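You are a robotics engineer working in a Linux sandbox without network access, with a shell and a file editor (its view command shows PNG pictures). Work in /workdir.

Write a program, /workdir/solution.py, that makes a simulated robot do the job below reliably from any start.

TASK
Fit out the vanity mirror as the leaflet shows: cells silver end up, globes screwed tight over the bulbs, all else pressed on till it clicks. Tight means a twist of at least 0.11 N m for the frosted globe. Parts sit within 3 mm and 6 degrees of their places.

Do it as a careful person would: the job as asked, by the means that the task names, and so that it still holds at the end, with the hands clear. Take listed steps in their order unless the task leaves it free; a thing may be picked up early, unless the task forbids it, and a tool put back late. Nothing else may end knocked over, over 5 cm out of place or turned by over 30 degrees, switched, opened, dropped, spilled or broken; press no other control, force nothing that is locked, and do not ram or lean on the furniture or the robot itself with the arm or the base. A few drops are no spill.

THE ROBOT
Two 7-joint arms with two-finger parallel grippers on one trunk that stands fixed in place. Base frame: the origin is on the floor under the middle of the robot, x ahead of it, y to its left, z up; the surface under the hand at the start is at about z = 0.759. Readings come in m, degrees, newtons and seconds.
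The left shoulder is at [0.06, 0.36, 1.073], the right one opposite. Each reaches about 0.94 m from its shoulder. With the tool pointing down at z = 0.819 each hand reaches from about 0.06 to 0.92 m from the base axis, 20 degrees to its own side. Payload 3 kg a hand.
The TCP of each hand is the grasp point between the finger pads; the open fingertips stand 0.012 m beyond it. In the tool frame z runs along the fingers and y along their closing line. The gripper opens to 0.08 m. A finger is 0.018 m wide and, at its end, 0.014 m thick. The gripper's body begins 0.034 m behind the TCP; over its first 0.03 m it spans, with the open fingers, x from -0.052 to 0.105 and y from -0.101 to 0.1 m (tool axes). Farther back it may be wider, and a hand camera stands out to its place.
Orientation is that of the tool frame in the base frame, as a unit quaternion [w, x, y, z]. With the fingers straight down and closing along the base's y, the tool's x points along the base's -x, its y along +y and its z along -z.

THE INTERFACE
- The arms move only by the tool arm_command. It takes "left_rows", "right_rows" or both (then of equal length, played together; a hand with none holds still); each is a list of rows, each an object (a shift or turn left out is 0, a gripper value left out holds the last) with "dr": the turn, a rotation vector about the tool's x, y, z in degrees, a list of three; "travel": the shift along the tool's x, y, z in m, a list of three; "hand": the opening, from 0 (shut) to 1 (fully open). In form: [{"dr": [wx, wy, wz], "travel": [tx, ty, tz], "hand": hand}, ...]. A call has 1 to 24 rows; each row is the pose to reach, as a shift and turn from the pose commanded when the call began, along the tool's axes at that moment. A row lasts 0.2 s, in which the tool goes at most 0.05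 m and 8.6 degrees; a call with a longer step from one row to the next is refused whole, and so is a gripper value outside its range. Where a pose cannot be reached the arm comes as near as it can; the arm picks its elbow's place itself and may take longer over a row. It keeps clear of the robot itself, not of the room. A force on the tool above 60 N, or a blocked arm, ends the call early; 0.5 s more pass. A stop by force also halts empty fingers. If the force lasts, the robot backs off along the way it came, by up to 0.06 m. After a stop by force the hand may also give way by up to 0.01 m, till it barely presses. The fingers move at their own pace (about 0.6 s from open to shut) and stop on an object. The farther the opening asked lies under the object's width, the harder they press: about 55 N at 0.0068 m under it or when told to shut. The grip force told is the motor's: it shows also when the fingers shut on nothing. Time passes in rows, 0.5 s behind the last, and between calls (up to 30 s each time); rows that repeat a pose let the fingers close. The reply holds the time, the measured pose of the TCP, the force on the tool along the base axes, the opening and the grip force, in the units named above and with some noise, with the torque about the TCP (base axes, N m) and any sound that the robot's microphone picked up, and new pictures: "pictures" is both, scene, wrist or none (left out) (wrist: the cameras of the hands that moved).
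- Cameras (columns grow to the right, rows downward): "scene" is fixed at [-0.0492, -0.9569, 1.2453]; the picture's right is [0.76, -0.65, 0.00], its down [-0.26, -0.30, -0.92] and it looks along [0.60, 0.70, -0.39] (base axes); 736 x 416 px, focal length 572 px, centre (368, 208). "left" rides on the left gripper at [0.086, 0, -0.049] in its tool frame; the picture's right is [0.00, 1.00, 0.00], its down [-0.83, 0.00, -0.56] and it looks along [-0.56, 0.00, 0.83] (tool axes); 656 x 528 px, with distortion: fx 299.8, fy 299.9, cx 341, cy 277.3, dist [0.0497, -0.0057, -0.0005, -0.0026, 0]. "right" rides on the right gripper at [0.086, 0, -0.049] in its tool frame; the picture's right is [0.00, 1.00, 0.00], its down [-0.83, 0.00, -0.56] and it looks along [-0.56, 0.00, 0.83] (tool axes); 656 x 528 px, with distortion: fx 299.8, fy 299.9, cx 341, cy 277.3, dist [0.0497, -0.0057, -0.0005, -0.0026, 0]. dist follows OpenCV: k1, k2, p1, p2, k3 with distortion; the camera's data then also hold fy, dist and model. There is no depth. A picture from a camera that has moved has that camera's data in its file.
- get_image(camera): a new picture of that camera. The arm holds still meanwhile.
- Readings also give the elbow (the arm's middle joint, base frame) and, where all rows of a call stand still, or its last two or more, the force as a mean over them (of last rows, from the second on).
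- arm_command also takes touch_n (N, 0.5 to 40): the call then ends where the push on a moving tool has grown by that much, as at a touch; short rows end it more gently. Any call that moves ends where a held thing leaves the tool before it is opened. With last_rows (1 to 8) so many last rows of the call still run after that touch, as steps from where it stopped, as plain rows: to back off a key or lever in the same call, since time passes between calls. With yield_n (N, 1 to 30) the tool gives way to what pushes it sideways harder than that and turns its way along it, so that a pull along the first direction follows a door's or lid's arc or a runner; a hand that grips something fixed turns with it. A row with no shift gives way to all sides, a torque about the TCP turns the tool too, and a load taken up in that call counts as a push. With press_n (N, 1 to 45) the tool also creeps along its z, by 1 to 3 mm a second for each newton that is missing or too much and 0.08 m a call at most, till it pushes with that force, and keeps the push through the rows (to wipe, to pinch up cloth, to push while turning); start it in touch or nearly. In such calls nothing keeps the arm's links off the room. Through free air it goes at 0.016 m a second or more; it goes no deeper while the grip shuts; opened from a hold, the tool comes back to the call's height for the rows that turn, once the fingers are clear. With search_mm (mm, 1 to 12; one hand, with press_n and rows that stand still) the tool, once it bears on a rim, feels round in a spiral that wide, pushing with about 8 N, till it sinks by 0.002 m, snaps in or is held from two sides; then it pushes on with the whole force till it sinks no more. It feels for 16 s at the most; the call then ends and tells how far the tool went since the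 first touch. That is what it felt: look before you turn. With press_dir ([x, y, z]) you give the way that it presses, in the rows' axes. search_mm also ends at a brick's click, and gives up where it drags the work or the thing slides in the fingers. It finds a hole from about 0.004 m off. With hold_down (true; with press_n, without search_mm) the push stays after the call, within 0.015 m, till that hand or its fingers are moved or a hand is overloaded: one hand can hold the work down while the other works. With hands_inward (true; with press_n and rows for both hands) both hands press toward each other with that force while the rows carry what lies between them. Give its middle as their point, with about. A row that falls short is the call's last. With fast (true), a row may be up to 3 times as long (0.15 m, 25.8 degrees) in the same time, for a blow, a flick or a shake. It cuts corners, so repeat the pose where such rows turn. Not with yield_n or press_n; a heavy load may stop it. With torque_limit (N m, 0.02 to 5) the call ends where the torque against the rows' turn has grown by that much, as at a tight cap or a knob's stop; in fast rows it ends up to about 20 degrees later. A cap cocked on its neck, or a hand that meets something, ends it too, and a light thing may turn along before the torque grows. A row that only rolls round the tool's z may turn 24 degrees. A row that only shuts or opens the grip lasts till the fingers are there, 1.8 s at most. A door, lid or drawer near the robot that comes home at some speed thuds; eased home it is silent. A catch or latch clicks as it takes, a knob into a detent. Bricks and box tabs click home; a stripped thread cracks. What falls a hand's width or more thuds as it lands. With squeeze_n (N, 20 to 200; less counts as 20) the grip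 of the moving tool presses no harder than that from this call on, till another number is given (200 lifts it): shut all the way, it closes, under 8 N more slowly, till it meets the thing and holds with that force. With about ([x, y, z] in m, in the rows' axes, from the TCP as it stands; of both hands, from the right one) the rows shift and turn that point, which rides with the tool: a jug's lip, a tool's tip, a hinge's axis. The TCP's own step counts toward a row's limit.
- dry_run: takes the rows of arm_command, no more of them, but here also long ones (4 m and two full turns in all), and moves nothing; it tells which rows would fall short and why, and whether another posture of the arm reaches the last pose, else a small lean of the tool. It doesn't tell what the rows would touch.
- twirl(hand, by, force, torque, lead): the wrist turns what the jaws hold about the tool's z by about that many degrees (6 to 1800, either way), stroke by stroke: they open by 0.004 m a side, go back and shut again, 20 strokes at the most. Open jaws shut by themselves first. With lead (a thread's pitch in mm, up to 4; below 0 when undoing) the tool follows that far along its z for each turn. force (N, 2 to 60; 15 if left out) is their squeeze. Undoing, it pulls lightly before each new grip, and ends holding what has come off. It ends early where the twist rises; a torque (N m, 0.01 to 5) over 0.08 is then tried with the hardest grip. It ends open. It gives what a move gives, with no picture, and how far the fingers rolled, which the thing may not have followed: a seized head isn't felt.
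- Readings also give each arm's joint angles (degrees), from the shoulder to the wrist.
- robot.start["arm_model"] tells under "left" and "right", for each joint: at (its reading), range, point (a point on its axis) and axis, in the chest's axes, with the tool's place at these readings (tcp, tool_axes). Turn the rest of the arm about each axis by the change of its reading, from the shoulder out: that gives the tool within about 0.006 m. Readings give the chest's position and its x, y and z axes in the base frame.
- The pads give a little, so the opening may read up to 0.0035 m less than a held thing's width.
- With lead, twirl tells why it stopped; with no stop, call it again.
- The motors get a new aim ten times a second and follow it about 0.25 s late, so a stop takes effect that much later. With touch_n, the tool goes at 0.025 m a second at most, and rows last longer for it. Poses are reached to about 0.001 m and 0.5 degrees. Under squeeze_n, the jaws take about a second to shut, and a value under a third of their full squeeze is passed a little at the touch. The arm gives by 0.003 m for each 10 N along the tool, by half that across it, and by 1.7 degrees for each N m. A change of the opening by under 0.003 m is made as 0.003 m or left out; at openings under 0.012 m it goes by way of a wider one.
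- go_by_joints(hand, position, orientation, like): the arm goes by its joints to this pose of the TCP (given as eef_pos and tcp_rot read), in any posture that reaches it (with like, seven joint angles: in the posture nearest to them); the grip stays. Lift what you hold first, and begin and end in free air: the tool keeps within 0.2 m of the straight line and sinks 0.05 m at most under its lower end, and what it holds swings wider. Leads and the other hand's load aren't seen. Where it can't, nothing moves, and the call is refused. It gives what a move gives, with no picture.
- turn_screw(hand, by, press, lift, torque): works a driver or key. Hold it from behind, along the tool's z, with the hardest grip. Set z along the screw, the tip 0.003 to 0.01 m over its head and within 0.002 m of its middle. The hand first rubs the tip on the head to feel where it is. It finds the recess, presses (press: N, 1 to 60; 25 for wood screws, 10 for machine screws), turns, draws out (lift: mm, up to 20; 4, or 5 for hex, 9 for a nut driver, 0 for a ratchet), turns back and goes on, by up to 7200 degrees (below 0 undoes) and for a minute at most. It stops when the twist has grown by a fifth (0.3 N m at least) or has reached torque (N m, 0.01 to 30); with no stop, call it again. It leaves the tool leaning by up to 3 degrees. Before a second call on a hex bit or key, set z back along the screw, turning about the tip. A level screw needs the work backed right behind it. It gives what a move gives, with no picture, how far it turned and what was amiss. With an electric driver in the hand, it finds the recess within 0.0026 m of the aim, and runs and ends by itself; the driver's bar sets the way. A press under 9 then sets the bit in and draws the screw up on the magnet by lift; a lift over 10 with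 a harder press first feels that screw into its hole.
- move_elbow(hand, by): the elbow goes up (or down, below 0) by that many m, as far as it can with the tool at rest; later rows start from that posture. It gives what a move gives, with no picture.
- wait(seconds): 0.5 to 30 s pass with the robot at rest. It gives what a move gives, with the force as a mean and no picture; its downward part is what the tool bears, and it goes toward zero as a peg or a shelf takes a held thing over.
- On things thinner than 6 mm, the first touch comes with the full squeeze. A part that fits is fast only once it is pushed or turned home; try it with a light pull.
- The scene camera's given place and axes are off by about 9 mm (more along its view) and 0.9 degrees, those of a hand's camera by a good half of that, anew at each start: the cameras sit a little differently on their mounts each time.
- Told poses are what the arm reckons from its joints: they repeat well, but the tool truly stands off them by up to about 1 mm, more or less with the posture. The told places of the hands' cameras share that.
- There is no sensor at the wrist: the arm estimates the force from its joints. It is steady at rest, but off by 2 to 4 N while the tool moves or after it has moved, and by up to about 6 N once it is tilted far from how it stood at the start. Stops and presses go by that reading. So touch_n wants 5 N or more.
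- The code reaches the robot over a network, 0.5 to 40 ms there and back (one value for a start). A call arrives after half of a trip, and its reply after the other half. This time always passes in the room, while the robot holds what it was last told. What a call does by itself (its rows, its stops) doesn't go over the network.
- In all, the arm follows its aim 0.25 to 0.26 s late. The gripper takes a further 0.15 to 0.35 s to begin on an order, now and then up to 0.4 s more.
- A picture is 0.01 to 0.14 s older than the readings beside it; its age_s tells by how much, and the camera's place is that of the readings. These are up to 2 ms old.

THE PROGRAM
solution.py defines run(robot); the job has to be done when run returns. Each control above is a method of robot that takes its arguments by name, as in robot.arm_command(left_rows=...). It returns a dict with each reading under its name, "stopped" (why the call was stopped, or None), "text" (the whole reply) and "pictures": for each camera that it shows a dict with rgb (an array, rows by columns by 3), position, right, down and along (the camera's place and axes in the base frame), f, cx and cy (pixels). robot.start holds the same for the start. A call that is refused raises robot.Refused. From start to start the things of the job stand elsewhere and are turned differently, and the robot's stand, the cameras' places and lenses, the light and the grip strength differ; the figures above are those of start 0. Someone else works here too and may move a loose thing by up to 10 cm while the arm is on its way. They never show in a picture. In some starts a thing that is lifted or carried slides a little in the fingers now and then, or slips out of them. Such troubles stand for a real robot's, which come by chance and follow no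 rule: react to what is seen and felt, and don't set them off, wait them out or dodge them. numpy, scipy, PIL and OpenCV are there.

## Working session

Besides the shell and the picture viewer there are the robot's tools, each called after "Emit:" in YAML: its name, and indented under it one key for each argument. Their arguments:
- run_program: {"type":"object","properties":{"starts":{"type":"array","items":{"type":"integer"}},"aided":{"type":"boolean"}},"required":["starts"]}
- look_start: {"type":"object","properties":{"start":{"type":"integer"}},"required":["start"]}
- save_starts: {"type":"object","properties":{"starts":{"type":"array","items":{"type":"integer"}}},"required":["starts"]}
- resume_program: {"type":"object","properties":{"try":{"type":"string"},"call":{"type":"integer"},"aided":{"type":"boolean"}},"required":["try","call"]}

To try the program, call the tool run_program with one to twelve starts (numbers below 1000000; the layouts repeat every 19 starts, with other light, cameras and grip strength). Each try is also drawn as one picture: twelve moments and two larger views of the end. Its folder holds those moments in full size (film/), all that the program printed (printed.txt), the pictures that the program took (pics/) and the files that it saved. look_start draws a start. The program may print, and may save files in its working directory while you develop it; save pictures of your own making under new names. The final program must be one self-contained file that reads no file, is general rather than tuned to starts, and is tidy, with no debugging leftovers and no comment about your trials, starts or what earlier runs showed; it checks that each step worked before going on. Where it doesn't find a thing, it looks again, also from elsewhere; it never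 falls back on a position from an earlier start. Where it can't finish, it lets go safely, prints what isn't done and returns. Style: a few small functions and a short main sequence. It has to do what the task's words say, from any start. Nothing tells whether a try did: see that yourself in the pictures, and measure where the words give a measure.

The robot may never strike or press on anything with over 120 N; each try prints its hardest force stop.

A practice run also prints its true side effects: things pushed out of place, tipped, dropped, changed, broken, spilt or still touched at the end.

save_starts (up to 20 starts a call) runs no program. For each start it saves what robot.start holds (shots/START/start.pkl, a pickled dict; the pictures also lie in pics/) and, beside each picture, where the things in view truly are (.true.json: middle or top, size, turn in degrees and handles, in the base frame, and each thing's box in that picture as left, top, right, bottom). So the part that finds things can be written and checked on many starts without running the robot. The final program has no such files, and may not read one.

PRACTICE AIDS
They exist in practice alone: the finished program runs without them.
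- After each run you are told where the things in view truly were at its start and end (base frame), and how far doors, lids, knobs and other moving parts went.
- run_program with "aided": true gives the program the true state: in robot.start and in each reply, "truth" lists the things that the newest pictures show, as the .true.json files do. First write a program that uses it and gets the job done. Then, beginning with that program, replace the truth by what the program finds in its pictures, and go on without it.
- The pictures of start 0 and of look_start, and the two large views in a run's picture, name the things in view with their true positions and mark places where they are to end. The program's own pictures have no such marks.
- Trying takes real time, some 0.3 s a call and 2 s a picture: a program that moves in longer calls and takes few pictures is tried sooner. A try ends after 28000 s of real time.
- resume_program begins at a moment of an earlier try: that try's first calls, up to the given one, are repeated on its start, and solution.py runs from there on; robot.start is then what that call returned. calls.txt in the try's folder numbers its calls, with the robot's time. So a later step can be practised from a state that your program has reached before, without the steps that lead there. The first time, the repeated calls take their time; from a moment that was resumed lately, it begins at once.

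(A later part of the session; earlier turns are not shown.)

```bash
cd /workdir && ls runs | tail -8; tail -60 runs/030*/log.txt | cut -c1-260; cat dev/ed.py; grep -n "mark" runs/027_start53/log.txt | tail -14
```

```text
027_start50
027_start51
027_start52
027_start53
027_start54
028_start53
029_start51
030_start53
PLACE 12 globe (69, 0) t 1513.6
 move left globe upright [-18.8 265.8  -9.4] worth 8.5 fit
    [811] mark
  pick left globe shift [-0.1  0.1  0.6] turn 0.0 merit 0.87 grasp [320.    0.    0.   37.8  12.    5.5] lift 11.1
   short 0.4
  in hand [ 0.4 -0.2 -0. ] [-0.4  0. ] merit 0.89
  aim yaw -60 [595.9 153.4 794.9] -4.02 share 0.60
  in hand [ 0.6  0.  -0. ] [-0.1  0. ] merit 0.91
  lowered 0 0 to -4.6
  tw 6 9.5 dz -1.8 dt 15.4 ['fingers rolled: 42.0', 'strokes: 2', 'stopped: the twist at the wrist rose to the torque asked for'] 522.0
    [844] ['stopped in row 12 (left hand): the torque grew by the amount asked; the commanded pose is now the measured one']
    9.3 [664.1 148.  811.6] [0.1 0.3 1.7] [-100.   40.   80.]
  foot -7.0 [0.8 0.6 0.2]
  seen [ 0.   0.2 -0.5] merit 0.90
PLACE 13 globe (69, -78) t 1639.0
 move left globe upright [-12.7 186.2  -8.9] worth 8.5 fit
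    [848] mark
  pick left globe shift [-0.4  0.5  0.6] turn 0.0 merit 0.88 grasp [310.    0.    0.   37.8  12.    5.5] lift 11.2
   short 1.0
  in hand [ 0.5 -0.2 -0.4] [-0.1  0.2] merit 0.89
  aim yaw 20 [594.9 153.3 794.8] -4.07 share 0.66
  in hand [ 0.4 -0.1 -0.7] [-0.   0.2] merit 0.82
  lowered 0 0 to -4.6
  tw 6 8.9 dz -2.2 dt 16.1 ['fingers rolled: 42.0', 'strokes: 2', 'stopped: the twist at the wrist rose to the torque asked for'] 522.0
    11.1 [657.4  70.  812.6] [-7.   3.1 15.7] [220. -20. 100.]
    [881] ['stopped in row 4 (left hand): the torque grew by the amount asked; the commanded pose is now the measured one']
    11.3 [657.6  69.9 812.7] [-0.5  0.3  0.3] [-30. -70. 140.]
  foot -6.6 [-1.5  0.8 -0.2]
  seen [-0.2  0.   0. ] merit 0.84
PLACE 14 globe (-69, 78) t 1767.2
 move left globe upright [  52.3 -259.5   -8.4] worth 8.5 fit
    [885] mark
  pick left globe shift [ 0.1 -0.8  0.3] turn 0.0 merit 0.82 grasp [280.    0.    0.   37.8  12.    5.5] lift 11.5
   short 0.6
  in hand [-0.5  0.2  0.8] [-0.1 -0. ] merit 0.77
  aim yaw -20 [595.3 153.3 794.9] -4.62 share 0.55
  in hand [-0.5  0.   0.5] [-0.4  0.1] merit 0.85
  lowered 0 0 to -4.9
  tw 6 10.0 dz -1.7 dt 16.2 ['fingers rolled: 42.0', 'strokes: 2', 'stopped: the twist at the wrist rose to the torque asked for'] 522.0
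    [917] ['stopped in row 9 (left hand): the torque grew by the amount asked; the commanded pose is now the measured one']
    5.8 [533.1 237.3 812.7] [-0.6 -1.2 -0.4] [  0.  40. 100.]
    6.2:270 6.7:230 7.4:310 8.3:300 9.4:280 9.7:380 10.7:370 11.5:400 [-3.8 -1.9 23.6]
  foot -7.0 [-1.3  0.1 -1.9]
  seen [ 0.   0.4 -0.4] merit 0.88
PLACE 15 globe (-69, 0) t 1898.8
 move left globe upright [-129.6  340.1  -13.6] worth 8.5 fit
    [931] mark
  pick left globe shift [-0.6  0.1  0.9] turn 0.0 merit 0.89 grasp [ 0.   0.   0.  37.8 12.   5.5] lift 11.3
   short 0.6
  in hand [-0.2  0.   1. ] [-0.  0.] merit 0.83
  aim yaw -10 [591.9 152.9 794.9] -5.87 share 0.56
  in hand [-0.2  0.1  0.7] [-0. -0.] merit 0.94
  lowered 0 0 to -4.0
  tw 6 9.9 dz -1.7 dt 15.8 ['fingers rolled: 42.0', 'strokes: 2', 'stopped: the twist at the wrist rose to the torque asked for'] 522.0
    [965] ['stopped in row 7 (left hand): the torque grew by the amount asked; the commanded pose is now the measured one']
    4.8 [523.7 159.9 813. ] [ 1.2 -0.2 -0.9] [-70. 120. -60.]
  foot -5.7 [-0.7  0.5  0.1]
  seen [-0.1  0.1  0.1] merit 0.86
    [971] mark
END fitted 16 calls 971 looks 20
def sub(f,a,b):
    f='/workdir/'+f; s=open(f).read(); assert s.count(a)==1,(f,a,s.count(a)); open(f,'w').write(s.replace(a,b))
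def between(f,a,b,new):
    f='/workdir/'+f; s=open(f).read(); i=s.index(a); j=s.index(b,i+1) if b else len(s); open(f,'w').write(s[:i]+new+s[j:])
136:    [525] mark
150:    [587] mark
154:    [607] mark
157:    [618] mark
171:    [682] mark
175:    [703] mark
190:    [773] mark
202:    [811] mark
214:    [843] mark
226:    [875] mark
238:    [907] mark
250:    [941] mark
254:    [959] mark
265:    [1001] mark
```

```bash
cd /workdir && cat src/10_geometry.py src/20_view.py src/30_frame.py src/40_parts.py
```

```text
# ---------------------------------------------------------------- geometry

def unit(vectors):
    return vectors / np.maximum(np.linalg.norm(vectors, axis=-1, keepdims=True), 1e-12)


def turned(yaw, tilt=0.0, roll=0.0):
    """Rotation matrices from turns about z, then y, then x."""
    angles = np.stack(np.broadcast_arrays(yaw, tilt, roll), -1)
    return Rotation.from_euler('ZYX', angles, degrees=True).as_matrix()


def attitude(angles):
    """The tool's axes. At zero it points down, with its camera on the robot's side."""
    return turned(*np.asarray(angles, float).T) * [-1.0, 1.0, -1.0]


def angles_of(axes):
    return Rotation.from_matrix(axes * [-1.0, 1.0, -1.0]).as_euler('ZYX', degrees=True)


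def heading(vector):
    return np.degrees(np.arctan2(vector[..., 1], vector[..., 0]))


def wrapped(angle, period=360):
    return (angle + period / 2) % period - period / 2


def placed(pose, points):
    """Points given in the axes of a pose (x, y, z, yaw[, tilt, roll]), in the base frame."""
    return pose[:3] + np.asarray(points) @ turned(*pose[3:]).T


def local(pose, points):
    return (np.asarray(points) - pose[:3]) @ turned(*pose[3:])


def lattice(*axes):
    return np.stack(np.meshgrid(*axes, indexing='ij'), -1)


def circle(centre, radius, count=24):
    """Points on a level circle with their tangents, as rows of six numbers."""
    angle = np.arange(count) * 2 * np.pi / count
    out = np.stack([np.cos(angle), np.sin(angle), 0 * angle], 1)
    return np.hstack([(centre + radius * out) * MM, np.cross(UP, out)])


def segment(start, end, step=6.0):
    start, end = np.array(start, float), np.array(end, float)
    count = max(2, round(np.linalg.norm(end - start) / step))
    share = (np.arange(count)[:, None] + 0.5) / count
    return np.hstack([(start + share * (end - start)) * MM, np.tile(unit(end - start), (count, 1))])


def rectangle(x0, x1, y0, y1, z, step=6.0):
    corners = [(x0, y0, z), (x1, y0, z), (x1, y1, z), (x0, y1, z)]
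    return np.vstack([segment(corners[i - 1], corners[i], step) for i in range(4)])


def block(x0, x1, y0, y1, low, high):
    """Points on the sides and the top of a box."""
    top = lattice(np.arange(x0, x1, 12), np.arange(y0, y1, 12), [high]).reshape(-1, 3) * MM
    sides = [rectangle(x0, x1, y0, y1, z, step)[:, :3] for z, step in ((low, 8), ((low + high) / 2, 8), (high, 3))]
    return np.vstack([top, *sides])


def moved(outline, pose):
    return np.hstack([placed(pose, outline[:, :3]), outline[:, 3:] @ turned(*pose[3:]).T])


# ---------------------------------------------------------------- pictures

@dataclass
class Camera:
    """How far a hand camera sits off its told place, and the colour it gives to white."""
    offset: np.ndarray = field(default_factory=lambda: np.zeros(6))
    white: np.ndarray = field(default_factory=lambda: np.full(3, 200.0))


def pick_pixels(image, pixels, smooth=cv2.INTER_LINEAR):
    flat = np.nan_to_num(pixels, nan=-9.0).astype(np.float32).reshape(-1, 2)
    padded = np.vstack([flat, np.zeros((1024 - len(flat) % 1024, 2), np.float32)])
    values = cv2.remap(image, padded.reshape(-1, 1024, 2), None, smooth, borderMode=cv2.BORDER_REPLICATE)
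    return values.reshape(len(padded), -1)[:len(flat)].reshape(pixels.shape[:-1] + image.shape[2:])


def edge_field(image, blur):
    """Per pixel the direction of its edge, at twice the angle, with a length up to one."""
    image = cv2.GaussianBlur(image, (0, 0), 0.8)
    gx, gy = cv2.Sobel(image, -1, 1, 0) / 8, cv2.Sobel(image, -1, 0, 1) / 8
    doubled = np.dstack([(gy * gy - gx * gx).sum(2), -(2 * gx * gy).sum(2)])
    doubled /= np.linalg.norm(doubled, axis=2, keepdims=True) + 40
    return cv2.GaussianBlur(doubled, (0, 0), blur)


def doubled_angle(directions):
    x, y = np.moveaxis(unit(directions[..., :2]), -1, 0)
    return np.stack([x * x - y * y, 2 * x * y], -1)


class View:
    """One picture of a hand camera, with the pose of the tool when it was taken."""

    def __init__(self, camera, picture, tcp, axes, opening):
        self.camera, self.picture, self.tcp, self.axes, self.opening = camera, picture, tcp, axes, opening
        self.rgb = cv2.GaussianBlur(picture['rgb'].astype(np.float32), (0, 0), 0.6)
        told = np.stack([picture['right'], picture['down'], picture['along']], 1)
        self.told = Rotation.from_matrix(told).as_matrix()

    @property
    def eye(self):
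        return self.picture['position'] + self.told @ self.camera.offset[:3]

    @cached_property
    def edge_field(self):
        return edge_field(self.rgb, 1.5)

    @cached_property
    def tints(self):
        """Where the picture has each of the parts' colours."""
        red, green, blue = np.moveaxis(self.rgb / self.camera.white + 0.01, 2, 0)
        red, blue = red / green, blue / green
        masks = {'yellow': (blue < 0.65) & (red > 0.9) & (red < 1.35) & (green > 0.2),
                 'copper': (red > 1.2) & (blue < 0.95),
                 'green': (red < 0.7) & (blue < 0.97),
                 'pale': (np.abs(red - 1) < 0.11) & (np.abs(blue - 1) < 0.11) & (green > 0.35)}
        return {name: mask.astype(np.float32) for name, mask in masks.items()}

    def project(self, points):
        """Pixels of points; those behind the camera or far to its side get none."""
        axes = self.told @ Rotation.from_rotvec(self.camera.offset[3:]).as_matrix()
        x, y, depth = np.moveaxis((points - self.eye) @ axes, -1, 0)
        depth = np.where(2 * depth > np.hypot(x, y), depth, np.nan)
        x, y, lens = x / depth, y / depth, self.picture
        k1, k2, p1, p2, k3 = lens['dist']
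        r2 = x * x + y * y
        gain = 1 + r2 * (k1 + r2 * (k2 + r2 * k3))
        u = x * gain + 2 * p1 * x * y + p2 * (r2 + 2 * x * x)
        v = y * gain + 2 * p2 * x * y + p1 * (r2 + 2 * y * y)
        return np.stack([lens['cx'] + lens['f'] * u, lens['cy'] + lens['fy'] * v], -1)

    @cached_property
    def open_sight(self):
        """The pixels that are neither at the picture's border nor on a finger."""
        mask = np.zeros(self.rgb.shape[:2], np.float32)
        mask[5:-5, 5:-5] = 1
        for side in (-1, 1):
            corners = [(x, side * (self.opening / 2 / MM + y), z) for x in (-10, 10)
                       for y, z in ((-1, 13), (15, 13), (-1, -40), (28, -22), (28, -40))]
            pixels = self.project(self.tcp + np.array(corners) * MM @ self.axes.T)
            cv2.fillConvexPoly(mask, cv2.convexHull(pixels[np.isfinite(pixels[:, 0])].astype(np.int32)), 0)
        return mask

    def shows(self, pixels):
        return pick_pixels(self.open_sight, pixels, cv2.INTER_NEAREST) > 0

    def trace(self, outline):
        """The pixels of an outline and its directions there."""
        pixels = self.project(outline[..., :3])
        return pixels, unit(self.project(outline[..., :3] + 0.1 * MM * outline[..., 3:]) - pixels)

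    def edges(self, outline, reach):
        """For each point of an outline: its pixel, its normal, and how far along that the edge lies."""
        pixels, along = self.trace(outline)
        normal = along[:, ::-1] * [1, -1]
        steps = np.arange(-reach - 1, reach + 1.01, 0.25)
        line = pixels[:, None] + normal[:, None] * steps[:, None]
        profile = sum(pick_pixels(self.rgb, line + side * along[:, None], cv2.INTER_CUBIC) for side in (-1, 0, 1))
        slope, steps = np.linalg.norm(profile[:, 4:] - profile[:, :-4], axis=2) / 3, steps[3:-3]
        before, here, after = slope[:, :-2], slope[:, 1:-1], slope[:, 2:]
        merit = (here >= before) * (here > after) * (here > 4) * here * np.exp(-(steps / reach) ** 2)
        best = np.arange(len(merit)), merit.argmax(1)
        bend = np.minimum(before[best] - 2 * here[best] + after[best], -1e-6)
        offset = steps[best[1]] + 0.125 * (before[best] - after[best]) / bend
        return pixels, normal, np.where(merit[best] > 0, offset, np.nan)


def nearest(views, point, count=4):
    return sorted(views, key=lambda view: np.linalg.norm(view.eye[:2] - point[:2]))[:count]


def fit(model, guess, slack, reaches, fingers_too=False):
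    """Adjusts numbers until the outlines made from them lie on the pictures' edges.

    model(numbers) lists (view, outline, which points show); slack is how far each number
    may be off its guess. Returns the numbers and the share of points that lie on an edge.
    """
    guess, slack = np.array(guess, float), np.array(slack, float)
    numbers, free = guess.copy(), np.flatnonzero(slack)
    for reach in reaches:
        outlines = model(numbers)
        found = [view.edges(outline, reach) for view, outline, _ in outlines]
        pixels, normal, offset = (np.concatenate(column) for column in zip(*found))
        shown = np.concatenate([visible & (view.shows(seen[0]) | fingers_too)
                                for (view, _, visible), seen in zip(outlines, found)])
        used = shown & np.isfinite(offset)
        nudged = []
        for i in free:
            trial = numbers + 0.01 * slack[i] * (np.arange(len(guess)) == i)
            there = np.concatenate([view.project(outline[:, :3]) for view, outline, _ in model(trial)])
            nudged.append(100 * ((there - pixels) * normal).sum(1)[used])
        slopes, miss = np.nan_to_num(np.array(nudged).T), offset[used]
        for _ in range(5):
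            weighted = slopes.T / (1 + (miss / max(reach / 4, 0.4)) ** 2)
            step = np.linalg.solve(weighted @ slopes + np.eye(len(free)),
                                   weighted @ offset[used] - (numbers - guess)[free] / slack[free])
            miss = offset[used] - slopes @ step
        numbers[free] += step * slack[free]
    return numbers, (np.abs(miss) < 0.8).sum() / max(shown.sum(), 20)


def match(view, outline, pose, span, turns, lifts=(0.0,), pitch=1.5 * MM):
    """Slides and turns a flat outline round a pose; returns the pose where it meets most edges."""
    half, shift = int(np.linalg.norm(outline[:, :2], axis=1).max() / pitch) + 20, int(span / pitch)
    steps = np.arange(-half - shift, half + shift + 1) * pitch
    best = (-np.inf, pose)
    for lift in lifts:
        pixels = view.project(pose[:3] + lattice(steps, steps, [lift])[:, :, 0].transpose(1, 0, 2))
        edges = edge_field(pick_pixels(view.rgb, pixels), 1.2) * view.shows(pixels)[..., None]
        for turn in turns:
            trial = pose + [0, 0, lift, turn]
            lines = moved(outline, trial)
            rays = lines[:, :3] - view.eye
            flat = view.eye + rays * (trial[2] - view.eye[2]) / rays[:, 2:]
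            column, row = np.clip(np.round((flat - trial[:3])[:, :2] / pitch) + half, 0, 2 * half).astype(int).T
            pattern = np.zeros((2 * half + 1, 2 * half + 1, 2), np.float32)
            pattern[row, column] = doubled_angle(lines[:, 3:])
            _, score, _, at = cv2.minMaxLoc(cv2.matchTemplate(edges, pattern, cv2.TM_CCORR))
            if score > best[0]:
                best = (score, trial + [(at[0] - shift) * pitch, (at[1] - shift) * pitch, 0, 0])
    return best[1]


# ---------------------------------------------------------------- the frame
# Its origin is amid the six sockets, level with their tops; y runs from the cell holder to the far end.

SOCKETS = [(x, y) for x in (69, -69) for y in (78, 0, -78)]
CELL_HOLES = [(11.5, -173.6), (-11.5, -173.6)]
HOLDER, STUD, SHAFT = (0, -173.6), (0, 39), (0, -120)
FRAME_HEIGHT = 33 * MM


def frame_outline(covered=()):
    """The frame's sharp edges, without the sockets that carry something."""
    lines = [rectangle(-89, 89, -98, 104, -11, 5), rectangle(-79.8, 79.8, -192.1, -155.1, 0.8, 4)]
    for x, y in SOCKETS:
        if (x, y) not in covered:
            lines += [circle([x, y, 0], 10), circle([x, y, -1.5], 4.3, 16)]
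        lines.append(circle([x, y, -10.3], 14.7))
    return np.vstack(lines)


def fit_frame(view, outline, pose, slack, reaches):
    return fit(lambda trial: [(view, moved(outline, trial), True)], pose, slack, reaches)


def find_frame(view, guess, span, turn):
    """The frame's pose in a picture of a camera that need not be calibrated."""
    outline = frame_outline()
    pose = match(view, outline, guess, span, np.arange(-turn, turn + 1, 2.0), np.arange(-20, 21, 10) * MM)
    pose = match(view, outline, pose, 10 * MM, np.arange(-2, 2.1, 1.0), np.arange(-8, 9, 4) * MM)
    return fit_frame(view, outline, np.r_[pose, 0, 0], [0.005, 0.005, 0.01, 2, 1, 1], (5, 4, 3, 2, 2))


def finger_outline(view):
    """The edges of the open finger pads that the hand's own camera sees."""
    lines = []
    for side in (-1, 1):
        pad = side * view.opening / 2 / MM
        lines += [segment([8.7, pad + side * 9.4, -4], [8.7, pad + side * 9.4, 7], 0.5),
                  segment([8.7, pad + side * 1.5, 9.3], [8.7, pad + side * 8, 9.3], 0.3),
                  segment([-8.7, pad + side, -6], [-8.7, pad + side * 5, -6], 0.3)]
    lines = np.vstack(lines)
    return np.hstack([view.tcp + lines[:, :3] @ view.axes.T, lines[:, 3:] @ view.axes.T])


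def calibrate(views, guess):
    """Finds a camera's true place from pictures of the frame and the fingers; returns the frame's pose."""
    camera, outline = views[0].camera, frame_outline()
    found = [(view, *find_frame(view, guess, 35 * MM, 2)) for view in views]
    found = [(view, view.project(placed(pose, outline[:, :3]))) for view, pose, share in found if share > 0.4]
    if len(found) < 3:
        raise Trouble('the frame does not show well enough to calibrate a camera')
    shown = [view.shows(pixels) for view, pixels in found]
    fingers = [(view, finger_outline(view), True) for view, _ in found if view.opening > 0.03]

    def misses(numbers):
        camera.offset = numbers[4:]
        return np.concatenate([(view.project(placed(numbers[:4], outline[:, :3])) - pixels)[inside].ravel()
                               for (view, pixels), inside in zip(found, shown)])

    def model(numbers):
        camera.offset = numbers[4:10]
        return fingers + [(view, moved(outline, numbers[:4] + [*arm_error, 0]), inside)
                          for (view, _), arm_error, inside in zip(found, numbers[10:].reshape(-1, 3), shown)]

    slack = np.r_[0.01, 0.01, 0.01, 1.0, [0.006] * 3, [0.01] * 3]
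    rough = least_squares(misses, np.r_[guess, camera.offset], x_scale=slack, loss='soft_l1').x
    errors = np.ones(3 * len(found))
    numbers, share = fit(model, np.r_[rough, 0 * errors], np.r_[slack, 0.25 * MM * errors], (7, 5, 4, 3, 2, 2), True)
    camera.offset = numbers[4:10]
    band = placed(numbers[:4], lattice(np.arange(-80, 81, 10), [-145, -105], [-10]).reshape(-1, 3) * MM)
    camera.white = np.median(np.vstack([pick_pixels(view.rgb, view.project(band))[view.shows(view.project(band))]
                                        for view, _ in found]), 0)
    return numbers[:4], share


# ---------------------------------------------------------------- the parts

@dataclass(frozen=True)
class Kind:
    """The shape of a thing, measured up its axis from its foot."""
    name: str
    count: int
    height: float
    radius: float
    hold: float = 0.0    # how far down the fingertips come when it stands
    tubes: tuple = ()    # radius, from, to
    rims: tuple = ()     # radius, where, and which way its flat face looks (0: it has none)
    spots: tuple = ()    # where on the axis which colour shows
    ball: float = 0.0    # where the centre of a ball lies
    length: float = 0.0  # the long side of a box
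    lies: bool = False   # whether it also rests on its side


CELL = Kind('cell', 2, 50, 7, 37.5, tubes=((7, 1, 48),), spots=((22, 'green'), (8, 'green')), lies=True,
            rims=((7, 0, -1), (7, 35, 0), (6.8, 49, 1), (2.6, 49.6, 1)))
COVER = Kind('cover', 1, 24, 15, 8, spots=((24, 'copper'),), length=53)
MIRROR = Kind('magnifying mirror', 1, 16, 24, 3.5, tubes=((24, 1, 14),),
              rims=((24, 0, -1), (23.6, 15, 1), (21.5, 16, 1)))
KNOB = Kind('knob', 1, 16, 12, 3.5, tubes=((12, 1, 14),), spots=((16, 'copper'),), rims=((12, 0, -1), (11.8, 14.5, 1)))
BULB = Kind('bulb', 6, 31, 6.5, 15.5, tubes=((4, 0.5, 8.5), (6.5, 9.5, 21), (6, 22, 26)), lies=True,
            spots=((26.5, 'yellow'), (13, 'pale')), rims=((3.9, 0.4, -1), (6.5, 9.2, -1), (6.3, 21.1, 0), (3.8, 30.7, 1)))
GLOBE = Kind('globe', 6, 39, 18.9, 11.7, tubes=((13.5, 1, 6),), spots=((21, 'pale'),), rims=((13.5, 0.4, -1),), ball=20.8)
KINDS = [CELL, COVER, MIRROR, KNOB, BULB, GLOBE]
JAR = Kind('jar', 1, 101, 50, rims=((49, 101, 1),))
POT = Kind('pot', 2, 66, 42, rims=((41, 66, 1),))


@dataclass(eq=False)
class Part:
    """A loose part: the middle of its axis, and its own axes, of which z runs from foot to top."""
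    kind: Kind
    centre: np.ndarray
    axes: np.ndarray
    merit: float = 0.0

    def at(self, along):
        return self.centre + self.axes[:, 2] * (along - self.kind.height / 2) * MM

    @property
    def upright(self):
        return self.axes[2, 2] > 0.96

    @property
    def skin(self):
        """Points all over its surface."""
        kind, middle = self.kind, self.kind.height / 2
        if kind.length:
            points = block(-kind.length / 2, kind.length / 2, -kind.radius, kind.radius, 0, kind.height)
        else:
            levels, tubes = np.linspace(0, kind.height, 11), np.array(kind.tubes or [(kind.radius, 0, 1)])
            radii = np.interp(levels, tubes[:, 1:].ravel(), tubes[:, 0].repeat(2))
            if kind.ball:
                radii = np.sqrt(np.maximum(kind.radius ** 2 - (levels - kind.ball) ** 2, radii ** 2 * (levels < kind.ball)))
            points = np.vstack([circle([0, 0, level], radius, 30)[:, :3] for level, radius in zip(levels, radii)])
        return self.centre + (points - middle * MM * UP) @ self.axes.T


def box_lines(kind, eye):
    half = np.array([kind.length / 2, kind.radius, kind.height / 2])
    for axis, signs in itertools.product(range(3), itertools.product((-1, 1), repeat=2)):
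        others, along = [i for i in range(3) if i != axis], np.eye(3)[axis]
        points = np.linspace(-0.85, 0.85, round(half[axis] / 2))[:, None] * along * half
        points[:, others] = signs * half[others]
        yield points + [0, 0, half[2]], along, ((eye - [0, 0, half[2]])[..., others] * signs > half[others]).any(-1)


def round_lines(kind, eye):
    bearing, distance = np.arctan2(eye[..., 1], eye[..., 0]), np.hypot(eye[..., 0], eye[..., 1]) + 1e-6

    def outward(angle):
        return np.stack([np.cos(angle), np.sin(angle), 0 * angle], -1)

    for (radius, low, high), side in itertools.product(kind.tubes, (-1, 1)):
        out = outward(bearing + side * np.arccos(np.minimum(radius / distance, 1)))
        count = max(3, round((high - low) / 2.5))
        steep = distance > 0.3 * np.abs(eye[..., 2] - high)
        yield radius * out + np.linspace(low, high, count)[:, None] * UP, UP, steep
    for radius, level, face in kind.rims:
        out = outward(np.linspace(0, 2 * np.pi, round(10 + 1.5 * radius), endpoint=False))
        facing = (out * eye).sum(-1) > radius + 0.1 * np.abs(eye[..., 2] - level)
        yield radius * out + level * UP, np.cross(UP, out), facing | (face * (eye[..., 2] - level) > 0)


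def ball_lines(kind, eye):
    """The ball's limb, and those lines of its neck that the ball does not hide."""
    sight = eye - kind.ball * UP
    way, sine = unit(sight), kind.radius / np.linalg.norm(sight, axis=-1, keepdims=True)
    across = unit(np.cross(way, [0.01, 0.02, 1.0]))
    angle = np.linspace(0, 2 * np.pi, 40, endpoint=False)[:, None]
    out = across * np.cos(angle) + np.cross(way, across) * np.sin(angle)
    limb = kind.radius * (way * sine + out * np.sqrt(1 - sine ** 2))
    yield limb + kind.ball * UP, np.cross(way, out), limb[..., 2] > -0.65 * kind.radius
    for points, along, visible in round_lines(kind, eye):
        ray = unit(eye - points)
        beside = np.linalg.norm(np.cross(kind.ball * UP - points, ray), axis=-1) > kind.radius + 0.5
        yield points, along, visible & (beside | (((kind.ball * UP - points) * ray).sum(-1) < 0))


def silhouette(kind, centres, axes, eye, thin=1):
    """The outline of a part, or of many, as seen from a place, and which of its points show."""
    middle = kind.height / 2 * UP
    own_eye = ((eye - centres)[..., None, :] @ axes) / MM + middle
    lines, visible = [], []
    for points, along, shows in (ball_lines if kind.ball else box_lines if kind.length else round_lines)(kind, own_eye):
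        shape = own_eye.shape[:-2] + points.shape[-2:]
        points, along = (np.broadcast_to(each, shape)[..., ::thin, :] for each in (points, along))
        lines.append(np.concatenate([centres[..., None, :] + (points - middle) @ axes.T * MM, along @ axes.T], -1))
        visible.append(np.broadcast_to(shows, shape[:-1])[..., ::thin])
    return np.concatenate(lines, -2), np.concatenate(visible, -1)


def refine(part, views, slack, reaches, basis=np.eye(3)):
    """Fits a part to pictures; slack bounds its shift (mm) and turn along the axes of basis."""
    def changed(numbers):
        turn = Rotation.from_rotvec(basis @ numbers[3:], degrees=True).as_matrix()
        return part.centre + basis @ numbers[:3] * MM, turn @ part.axes

    def model(numbers):
        return [(view, *silhouette(part.kind, *changed(numbers), view.eye)) for view in views]

    numbers, merit = fit(model, np.zeros(6), slack, reaches)
    return Part(part.kind, *changed(numbers), merit)


def rests(kind):
    """The ways in which a part can rest: its axes at each turn, and how high its middle then lies."""
    standing = turned(np.arange(0, 180, 7.5 if kind.length else 180)), kind.height / 2
    return [standing] + [(turned(np.arange(0, 360, 10.0), 90), kind.radius)] * kind.lies


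def coloured(views, points, tint):
    """Whether points have a colour in any of the pictures."""
    pixels = [view.project(points) for view in views]
    return sum(pick_pixels(view.tints[tint], there) * view.shows(there) for view, there in zip(views, pixels)) > 0.7


def edge_share(kind, views, centres, axes):
    """How well the outlines of parts at these places meet the pictures' edges."""
    total, count = 0.0, 0
    for view in views:
        outline, visible = silhouette(kind, centres, axes, view.eye, thin=2 + (kind is MIRROR) * 2)
        pixels, along = view.trace(outline)
        shown = visible & view.shows(pixels)
        agreement = np.nan_to_num((pick_pixels(view.edge_field, pixels) * doubled_angle(along)).sum(-1))
        total, count = total + (agreement * shown).sum(1), count + shown.sum(1)
    return total / (count + 20)


def trials(kind, views, ground):
    """Scores a part on every point of the ground where its colours show, in every way it can rest."""
    for turns, lift in rests(kind):
        mark = (kind.spots[0][0] - kind.height / 2) * MM if kind.spots else 0.0
        marks = ground[::1 + (kind.radius > 12)] + (lift * MM + turns[0, 2, 2] * mark) * UP
        for _, tint in kind.spots[:1]:
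            marks = marks[coloured(views, marks, tint)]
        for axes in turns[:len(turns) * bool(len(marks))]:
            centres = marks - axes[:, 2] * mark
            parts, scores = Part(kind, centres, axes), edge_share(kind, views, centres, axes)
            for along, tint in () if parts.upright else kind.spots[1:]:
                scores = scores * coloured(views, parts.at(along), tint)
            yield from (Part(kind, centres[i], axes, scores[i]) for i in np.flatnonzero(scores > 0.08))


def search(kind, views, strips, most):
    """The likeliest places of a part on some strips of ground, fitted to the nearest pictures."""
    scored = [part for ground in strips for part in trials(kind, nearest(views, ground.mean(0)), ground)]
    found = []
    for part in sorted(scored, key=lambda part: -part.merit)[:4000]:
        if len(found) < most and all(np.linalg.norm(part.centre - other.centre) > kind.radius * MM for other in found):
            found.append(part)
    return [settle(part, nearest(views, part.centre), (4, 3, 2, 2)) for part in found
            if sum(view.shows(view.project(part.centre)) for view in nearest(views, part.centre)) > 1]


def settle(part, views, reaches):
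    """Fits a part that rests on something level."""
    return refine(part, views, [2, 2, 1, 0, 0, 8 if part.kind.length or not part.upright else 0], reaches)
```

```bash
cd /workdir && cat src/50_table.py src/65_survey.py src/70_grasps.py
```

```text
# ---------------------------------------------------------------- the table
# A tray's origin lies on the table under its middle, the leaflet's at its front left foot.

TRAY_HALF, TRAY_FLOOR = np.array([90, 125]) * MM, 5 * MM
BULB_RINGS = [(-62, y) for y in (-80, 0, 80)]
CELL_RINGS = [(52, 50), (52, -10)]
LEVEL = 125 * MM


def find_outline(views, outline, guess, span):
    """The pose of something that stands on the table, matched in each picture and fitted to all."""
    def model(pose):
        return [(view, moved(outline, pose), True) for view in views]

    poses = [match(view, outline, guess, span, np.arange(-20, 21, 2.0)) for view in views]
    fits = [fit(model, pose + [0, aside * MM, 0, 0], [0.003, 0.003, 0, 2], (6, 4, 3, 2))
            for pose in poses for aside in (0, -12, 12, -24)]
    return max(fits, key=lambda result: result[1])[0]


def tray_outline():
    rim = rectangle(-89.5, 89.5, -124.5, 124.5, 10.3, 4)
    straight = (np.abs(rim[:, :2]) < TRAY_HALF - 15 * MM).any(1)
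    return np.vstack([rim[straight]] + [circle([x, y, 13.5], 7.8) for x, y in BULB_RINGS])


def tray_solid(with_cells):
    lines = [rectangle(-90 + inset, 90 - inset, -125 + inset, 125 - inset, 10.5, 2) for inset in (0, 4)]
    lines += [circle([x, y, 13.5], 8) for x, y in BULB_RINGS]
    lines += [circle([x, y, 17.5], 10.8) for x, y in CELL_RINGS if with_cells]
    return np.vstack(lines)[:, :3]


def leaflet_outline():
    ends = [([20, 0, 2.5], [191, 0, 2.5]), ([191, 0, 2.5], [191, -80, 2.5]),
            ([3, 0, 7], [91.6, 0, 160]), ([-1.2, 0, 7], [-1.2, -100, 7])]
    return np.vstack([segment(*pair, 3) for pair in ends])


def leaflet_solid():
    """The leaflet, and the crowded ground behind it and along the back of the table."""
    face = [segment([-2, y, 0], [152, y, 267], 10)[:, :3] for y in (2, -20, -50, -90, -140, -200)]
    backs = [lattice([x], np.arange(*ys, 12), heights).reshape(-1, 3) * MM
             for x, ys, heights in ((295, (450, 1100), (40, 85)), (380, (-100, 1100), (100, 150)))]
    return np.vstack([*face, *backs, rectangle(0, 191, -80, 0, 5, 3)[:, :3], block(210, 305, -150, -80, 30, 150)])


def frame_solid():
    rings = [circle([x, y, 0], 10)[:, :3] for x, y in SOCKETS] + [circle([*STUD, -5], 7)[:, :3]]
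    return np.vstack([block(-96, 96, -154, 111, -33, -10), block(-81, 81, -193, -155, -33, 1),
                      block(-24, 24, -186, -162, 1, 7), *rings])


class Table:
    """What is known of the frame, the parts and all that stands about them."""

    def __init__(self, frame):
        self.frame, self.top = frame, frame[2] - FRAME_HEIGHT
        self.trays, self.leaflet, self.clutter = [], None, []
        self.loose, self.fitted, self.tried = [], [], []

    def spot(self, x, y):
        """The pose on the table's top at millimetres from the frame's origin."""
        return np.r_[placed(self.frame, [x * MM, y * MM, -FRAME_HEIGHT]), self.frame[3]]

    def floor(self, points):
        """The height of what a part would rest on at these points."""
        in_tray = np.any([(np.abs(local(tray, points)[..., :2]) < TRAY_HALF).all(-1) for tray in self.trays], 0)
        x, y, _ = np.moveaxis(local(self.frame, points) / MM, -1, 0)
        on_frame = (np.abs(x) < 95) & (y > -155) & (y < 110)
        return np.where(on_frame, self.frame[2] - 10.5 * MM, self.top + TRAY_FLOOR * in_tray)

    def strips(self, xs, ys):
        """Points on the ground at millimetres from the frame's origin, in strips from right to left."""
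        points = placed(self.frame, lattice(xs, ys, [0])[:, :, 0] * MM)
        points[..., 2] = self.floor(points)
        taken = np.linalg.norm(lattice(xs, ys)[:, :, None] - np.array([*SOCKETS, STUD, SHAFT, HOLDER]), axis=3).min(2) < 18
        return [points[:, first:first + 45][~taken[:, first:first + 45]] for first in range(0, len(ys), 45)]

    def find_surroundings(self, views):
        self.trays = [find_outline(nearest(views, guess), tray_outline(), guess, 80 * MM)
                      for guess in (self.spot(10, 260), self.spot(10, -350))]
        guess = self.spot(-100, -505)
        self.leaflet = find_outline(nearest(views, guess), leaflet_outline(), guess, 70 * MM)
        behind = self.strips(np.arange(140, 260, 2), np.arange(-480, -60, 2))
        self.clutter = [thing for kind in (JAR, POT) for thing in search(kind, views, behind, kind.count)]

    def find_parts(self, views):
        """Lists the loose parts: of each kind the likeliest ones that do not overlap, as many as are left."""
        strips = self.strips(np.arange(-150, 160, 2), np.arange(-540, 500, 2))
        found = [part for kind in KINDS if self.missing(kind) for part in search(kind, views, strips, 3 * kind.count + 3)]
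        self.loose = []
        for part in sorted(found, key=lambda part: -part.merit):
            room = len(self.of_kind(part.kind)) < self.missing(part.kind)
            if part.merit > 0.4 and room and not any(overlap(part, other) for other in self.loose + self.mounted()):
                self.loose.append(part)

    def find_again(self, part, views):
        """Searches for a part close round the spot where it was seen."""
        ground = part.centre + lattice(np.arange(-14, 15, 1.5), np.arange(-14, 15, 1.5), [0]).reshape(-1, 3) * MM
        ground[:, 2] = self.floor(part.centre)
        return max(search(part.kind, views, [ground], 3), key=lambda found: found.merit, default=None)

    def follow_frame(self, views):
        """Updates the frame's pose, which gives way to pushes, by its own edges and those of the parts on it."""
        uppermost = {place.spot: place for place in self.fitted if place.kind is not CELL}
        outline = frame_outline(uppermost)

        def model(pose):
            parts = [place.seated(pose) for place in uppermost.values()]
            return ([(view, moved(outline, pose), True) for view in views]
                    + [(view, *silhouette(part.kind, part.centre, part.axes, view.eye)) for part in parts for view in views])

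        guesses, fits = [self.frame], []
        for span, turn in ((12 * MM, 4), (110 * MM, 30)):
            guesses += [match(view, outline, self.frame, span, np.arange(-turn, turn + 1, 1.0)) for view in views]
            fits += [fit(model, guess, [0.002, 0.002, 0.0007, 1], (8, 6, 4, 3, 2, 2)) for guess in guesses[len(fits):]]
            pose, share = max(fits, key=lambda result: result[1])
            if share > 0.4:
                self.frame = pose
                return share
        raise Trouble('the frame does not show')

    def off_leaflet(self, pose):
        """The pose, moved to the left as far as a hand needs to turn beside the leaflet."""
        lack = max(0.2 - local(self.leaflet, pose[:3])[1], 0)
        return np.r_[pose[:3] + lack * turned(self.leaflet[3])[:, 1], pose[3:]]

    def margin(self, point):
        """How far a point lies inside the clear part of the table."""
        x, y, _ = local(self.leaflet, point)
        return min(x + 0.015, 0.22 - x, y - 0.01)

    def of_kind(self, kind):
        return [part for part in self.loose if part.kind is kind]

    def missing(self, kind):
        return kind.count - sum(place.kind is kind for place in self.fitted)

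    def mounted(self):
        return [place.seated(self.frame) for place in self.fitted]

    def obstacles(self, without=()):
        """Points on all that a hand must keep off."""
        solids = [placed(self.frame, frame_solid()), placed(self.leaflet, leaflet_solid())]
        solids += [placed(tray, tray_solid(tray is self.trays[0])) for tray in self.trays]
        solids += [part.skin for part in self.loose + self.mounted() + self.clutter if part not in without]
        solids += [placed(np.r_[jar.at(0), self.leaflet[3]], block(-85, -45, -24, 24, 0, 32)) for jar in self.clutter[:1]]
        return np.vstack(solids)


def overlap(part, other):
    ends = [np.array([each.at(share * each.kind.height)[:2] for share in (0.15, 0.5, 0.85)]) for each in (part, other)]
    return np.linalg.norm(ends[0][:, None] - ends[1], axis=2).min() < 0.8 * (part.kind.radius + other.kind.radius) * MM


# ---------------------------------------------------------------- looking about
# A station of a camera is a spot (mm, by the frame), the distance to it and the tool's attitude.

CALIBRATION = {
    'left': [((0, -30, 0), 0.26, (0, 25, 0)), ((0, -30, 0), 0.22, (-75, 10, 0)), ((0, -30, 0), 0.20, (0, -5, 0)),
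             ((0, -30, 0), 0.22, (70, 10, 0)), ((0, -60, 0), 0.24, (0, 20, 20))],
    'right': [((0, -90, 0), 0.25, (80, 5, 0)), ((0, -110, 0), 0.23, (130, 10, 0)), ((0, -100, 0), 0.25, (180, 20, 0)),
              ((0, -110, 0), 0.22, (30, 5, 0))]}
SURVEY = {
    'left': [((40, 170, -33), 0.28, (0, 15, 0)), ((40, 360, -33), 0.28, (0, 15, 0)), ((50, 350, -33), 0.28, (180, 22, 0)),
             ((50, 170, -33), 0.28, (180, 22, 0)), ((50, -20, -33), 0.28, (180, 22, 0))],
    'right': [((40, -220, -33), 0.28, (0, 15, 0)), ((40, -340, -33), 0.29, (0, 15, 0)),
              ((50, -340, -33), 0.29, (180, 22, 0)), ((50, -210, -33), 0.28, (180, 22, 0))]}


def sight_frame(arm):
    """Looks over the table, from one side after another, until the frame shows."""
    for x, y in ((0.52, 0.2), (0.45, 0.05), (0.6, 0.35), (0.62, 0.05), (0.45, 0.35)):
        arm.move(np.array([x, y, 1.08, 0, 20, 0]))
        pose, share = find_frame(arm.look(), np.array([x + 0.08, y, 0.793, 0]), 0.18, 24)
        if share > 0.5:
            return pose[:4]
    raise Trouble('the frame does not show')


def get_bearings(arms):
    """Calibrates both cameras on the frame, and maps the table."""
    arms[1].go_to_rest()
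    frame, views = sight_frame(arms[0]), []
    for arm in arms:
        pictures = arm.tour(frame, CALIBRATION[arm.side][:2])
        arm.grip(FULL_OPENING / 2)
        pose, share = calibrate(pictures + arm.tour(frame, CALIBRATION[arm.side][2:]), frame)
        if DEBUG: print('calibrated', arm.side, pose * 1000, share, arm.camera.offset * 1000)
        frame = pose if arm is arms[0] else frame
        arm.grip(FULL_OPENING)
        views += arm.tour(frame, SURVEY[arm.side])
        arm.go_to_rest()
    table = Table(frame)
    table.find_surroundings(views)
    table.find_parts(views)
    return table


def look_again(arms, table, turn):
    """Lists the loose parts anew, from stations that are turned a little."""
    views = []
    for arm in arms:
        arm.grip(FULL_OPENING)
        views += arm.tour(table.frame, [(spot, distance, np.add(angles, [turn, 0, 0]))
                                        for spot, distance, angles in SURVEY[arm.side]])
        arm.go_to_rest()
    table.follow_frame(nearest(views, table.frame, 3))
    table.find_surroundings(views)
    table.find_parts(views)


# ---------------------------------------------------------------- grasps
# A grasp is a row of nine numbers: a pose, the width gripped (mm), the spare opening (mm) and a cost.

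TIP, PAD = 12.3, 8.8
ROOMS, ROOM_WORTHS = (-1.5, 0.8, 2, 6), (-8, 1.8, 4.5, 5.5)
TILTS = (-15, 0, 15, 30, 42)
SPARES = ((12, 0.0), (7, 0.2), (4, 0.4), (2.5, 0.6))


def tip_drop(tilt):
    """How far the fingertips' lowest corner lies under the TCP."""
    return (TIP * np.cos(np.radians(tilt)) + PAD * np.abs(np.sin(np.radians(tilt)))) * MM


def grasp_rows(sites, yaws, tilts, lifts, width):
    """Every mix of the choices; all but the yaws come with their costs. A site is where the tips come down to."""
    return np.array([[*site + (tip_drop(tilt) + lift * MM) * UP, yaw, tilt, 0, width, spare, a + abs(tilt) / 25 + b + c]
                     for (site, a), yaw, tilt, (lift, b), (spare, c)
                     in itertools.product(sites, yaws, tilts, lifts, SPARES)])


def standing_grasps(part, tilts=(0,)):
    kind, sites, lifts = part.kind, [(part.at(part.kind.hold), 0)], ((0, 0), (3.5, 0.7))
    if not kind.length:
        return grasp_rows(sites, np.arange(0, 360, 10), tilts, lifts, 2 * kind.radius)
    yaws = heading(part.axes[:, 0]) + np.array([0, 180])
    return np.vstack([grasp_rows(sites, yaws, tilts, lifts, 2 * kind.radius),
                      grasp_rows([(sites[0][0], 1)], yaws + 90, tilts, lifts, kind.length)])


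def giving_grasps(part):
    """Grasps across a lying part near its foot, which leave its top free for the other hand."""
    sites = [(part.at(along) - part.kind.radius * MM * UP, abs(along - 5) / 4) for along in (3.5, 5, 6.5)]
    return grasp_rows(sites, [heading(part.axes[:, 2])], [0], ((1.5, 0), (3, 0.8)), 2 * part.kind.radius)


def moving_grasps(part):
    """All grasps by which a part can be carried to another spot; a lying one may be taken askew or by its ends."""
    if part.upright:
        return standing_grasps(part, TILTS)
    rows = []
    for askew in range(-75, 91, 15):
        yaw, column = heading(part.axes[:, 2]) + askew, abs(askew) // 15
        x, y, _ = ((part.skin - part.centre) @ turned(yaw) / MM).T
        lifts = ((1.5, 0), (3, 0.5), (4.5, 1.5), (6.5, 5 if column < 4 else 3))
        for share in (-1, -0.5, 0, 0.5, 1):
            shift = share * (12, 9, 7, 1.5, 3, 4.5, 6)[column]
            between = y[np.abs(x - shift) < PAD + 1]
            site = part.centre + turned(yaw) @ [shift, (between.min() + between.max()) / 2, -part.kind.radius] * MM
            cost = (0, 1, 2.5, 3.5, 2.5, 1.5, 1)[column] + share ** 2
            rows.append(grasp_rows([(site, cost)], [yaw, yaw + 180], TILTS, lifts, np.ptp(between)))
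    return np.vstack(rows)


def dragging_grasps(part):
    """Poses in which the gap between the fingertips rides on top of a lying part."""
    yaws, lifts = heading(part.axes[:, 2]) + np.array([0, 180]), [(part.kind.radius - 0.5, 0)]
    rows = np.vstack([grasp_rows([(part.centre, abs(askew) / 20)], yaws + askew, range(-15, 41, 5), lifts, 0)
                      for askew in range(-30, 31, 10)])
    return rows[rows[:, 7] == 7]


def outside(*overhangs):
    """The distance to a box from how far a point lies beyond each of its sides; below zero inside."""
    return np.sqrt(sum(np.maximum(each, 0) ** 2 for each in overhangs)) + np.minimum(np.maximum.reduce(overhangs), 0)


def room(arm, grasps, obstacles):
    """How many millimetres the hand has to spare as it comes along its axis and shuts."""
    reach = np.linalg.norm((obstacles - grasps[:, :3].mean(0))[:, :2], axis=1) - np.ptp(grasps[:, :2], axis=0).max()
    rise = obstacles[:, 2] - grasps[:, 2].min()
    near, high = obstacles[(reach < 0.07) & (rise > -0.025)], obstacles[(reach < 0.14 + rise) & (rise > -0.003)]
    tall, rooms = obstacles[rise > 0.1], []
    for batch in np.array_split(grasps, len(grasps) // 100 + 1):
        tcp, axes, half, spare = batch[:, None, :3], attitude(batch[:, 3:6]), batch[:, 6:7] / 2, batch[:, 7:8] / 2
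        x, y, z = np.moveaxis((near - tcp) @ axes / MM, 2, 0)
        back = np.clip((TIP - z) / 34, 0, 1)
        fingers = outside(np.abs(x) - 9 - 2 * back, np.abs(y) - half - spare - 14 - 12.5 * back, 2 * (z - TIP + 0.6))
        x, y, z = np.moveaxis((high - tcp) @ axes / MM, 2, 0)
        body = np.minimum(outside(np.abs(x) - np.clip(14 - z / 5, 21, 45), np.abs(y) - 101, z + 34),
                          outside(np.abs(x - 26.5) - 78.5, np.abs(y) - 24, z + 41))
        forearm = np.hstack([np.linalg.norm(tall - points[:, None], axis=2) / MM - radius
                             for points, radius in zip(arm.forearm(batch[:, :6]), (80, 62, 62))])
        gaps = np.hstack([fingers, (body - 2) / 1.5, forearm / 5, spare])
        rooms.append(gaps.min(1))
    return np.concatenate(rooms)


def shifted(pose, shift):
    return np.r_[pose[:3] + shift, pose[3:]]


def backed(poses, distance):
    """The poses drawn back along the tool's axis."""
    shift = attitude(poses[..., 3:6])[..., 2] * np.asarray(distance)[..., None]
    return np.concatenate([poses[..., :3] - shift, poses[..., 3:6]], -1)


def raised(poses, height):
    """The poses drawn back along the tool's axis up to a height."""
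    return backed(poses, np.maximum(height - poses[..., 2], 0) / -attitude(poses[..., 3:6])[..., 2, 2])


def ranked(arm, grasps, table, without=()):
    """Those grasps that the arm reaches and has room for, best first; the last number is now their worth."""
    grasps = grasps[arm.reaches(grasps[:, :6]) & arm.reaches(raised(grasps, table.top + LEVEL))]
    if not len(grasps):
        return grasps
    rooms = room(arm, grasps, table.obstacles(without))
    worth = np.interp(rooms, ROOMS, ROOM_WORTHS) - grasps[:, 8] - (arm.wrist_turn(grasps) / 150) ** 2
    for tried in table.tried:
        alike = np.abs(wrapped(grasps[:, 3] - tried[3], 180)) < 20
        worth -= 2.5 * alike * (np.linalg.norm(grasps[:, :3] - tried[:3], axis=1) < 5 * MM)
    order = np.argsort(-worth)
    return np.c_[grasps[:, :8], worth][order][rooms[order] > ROOMS[0]]
```

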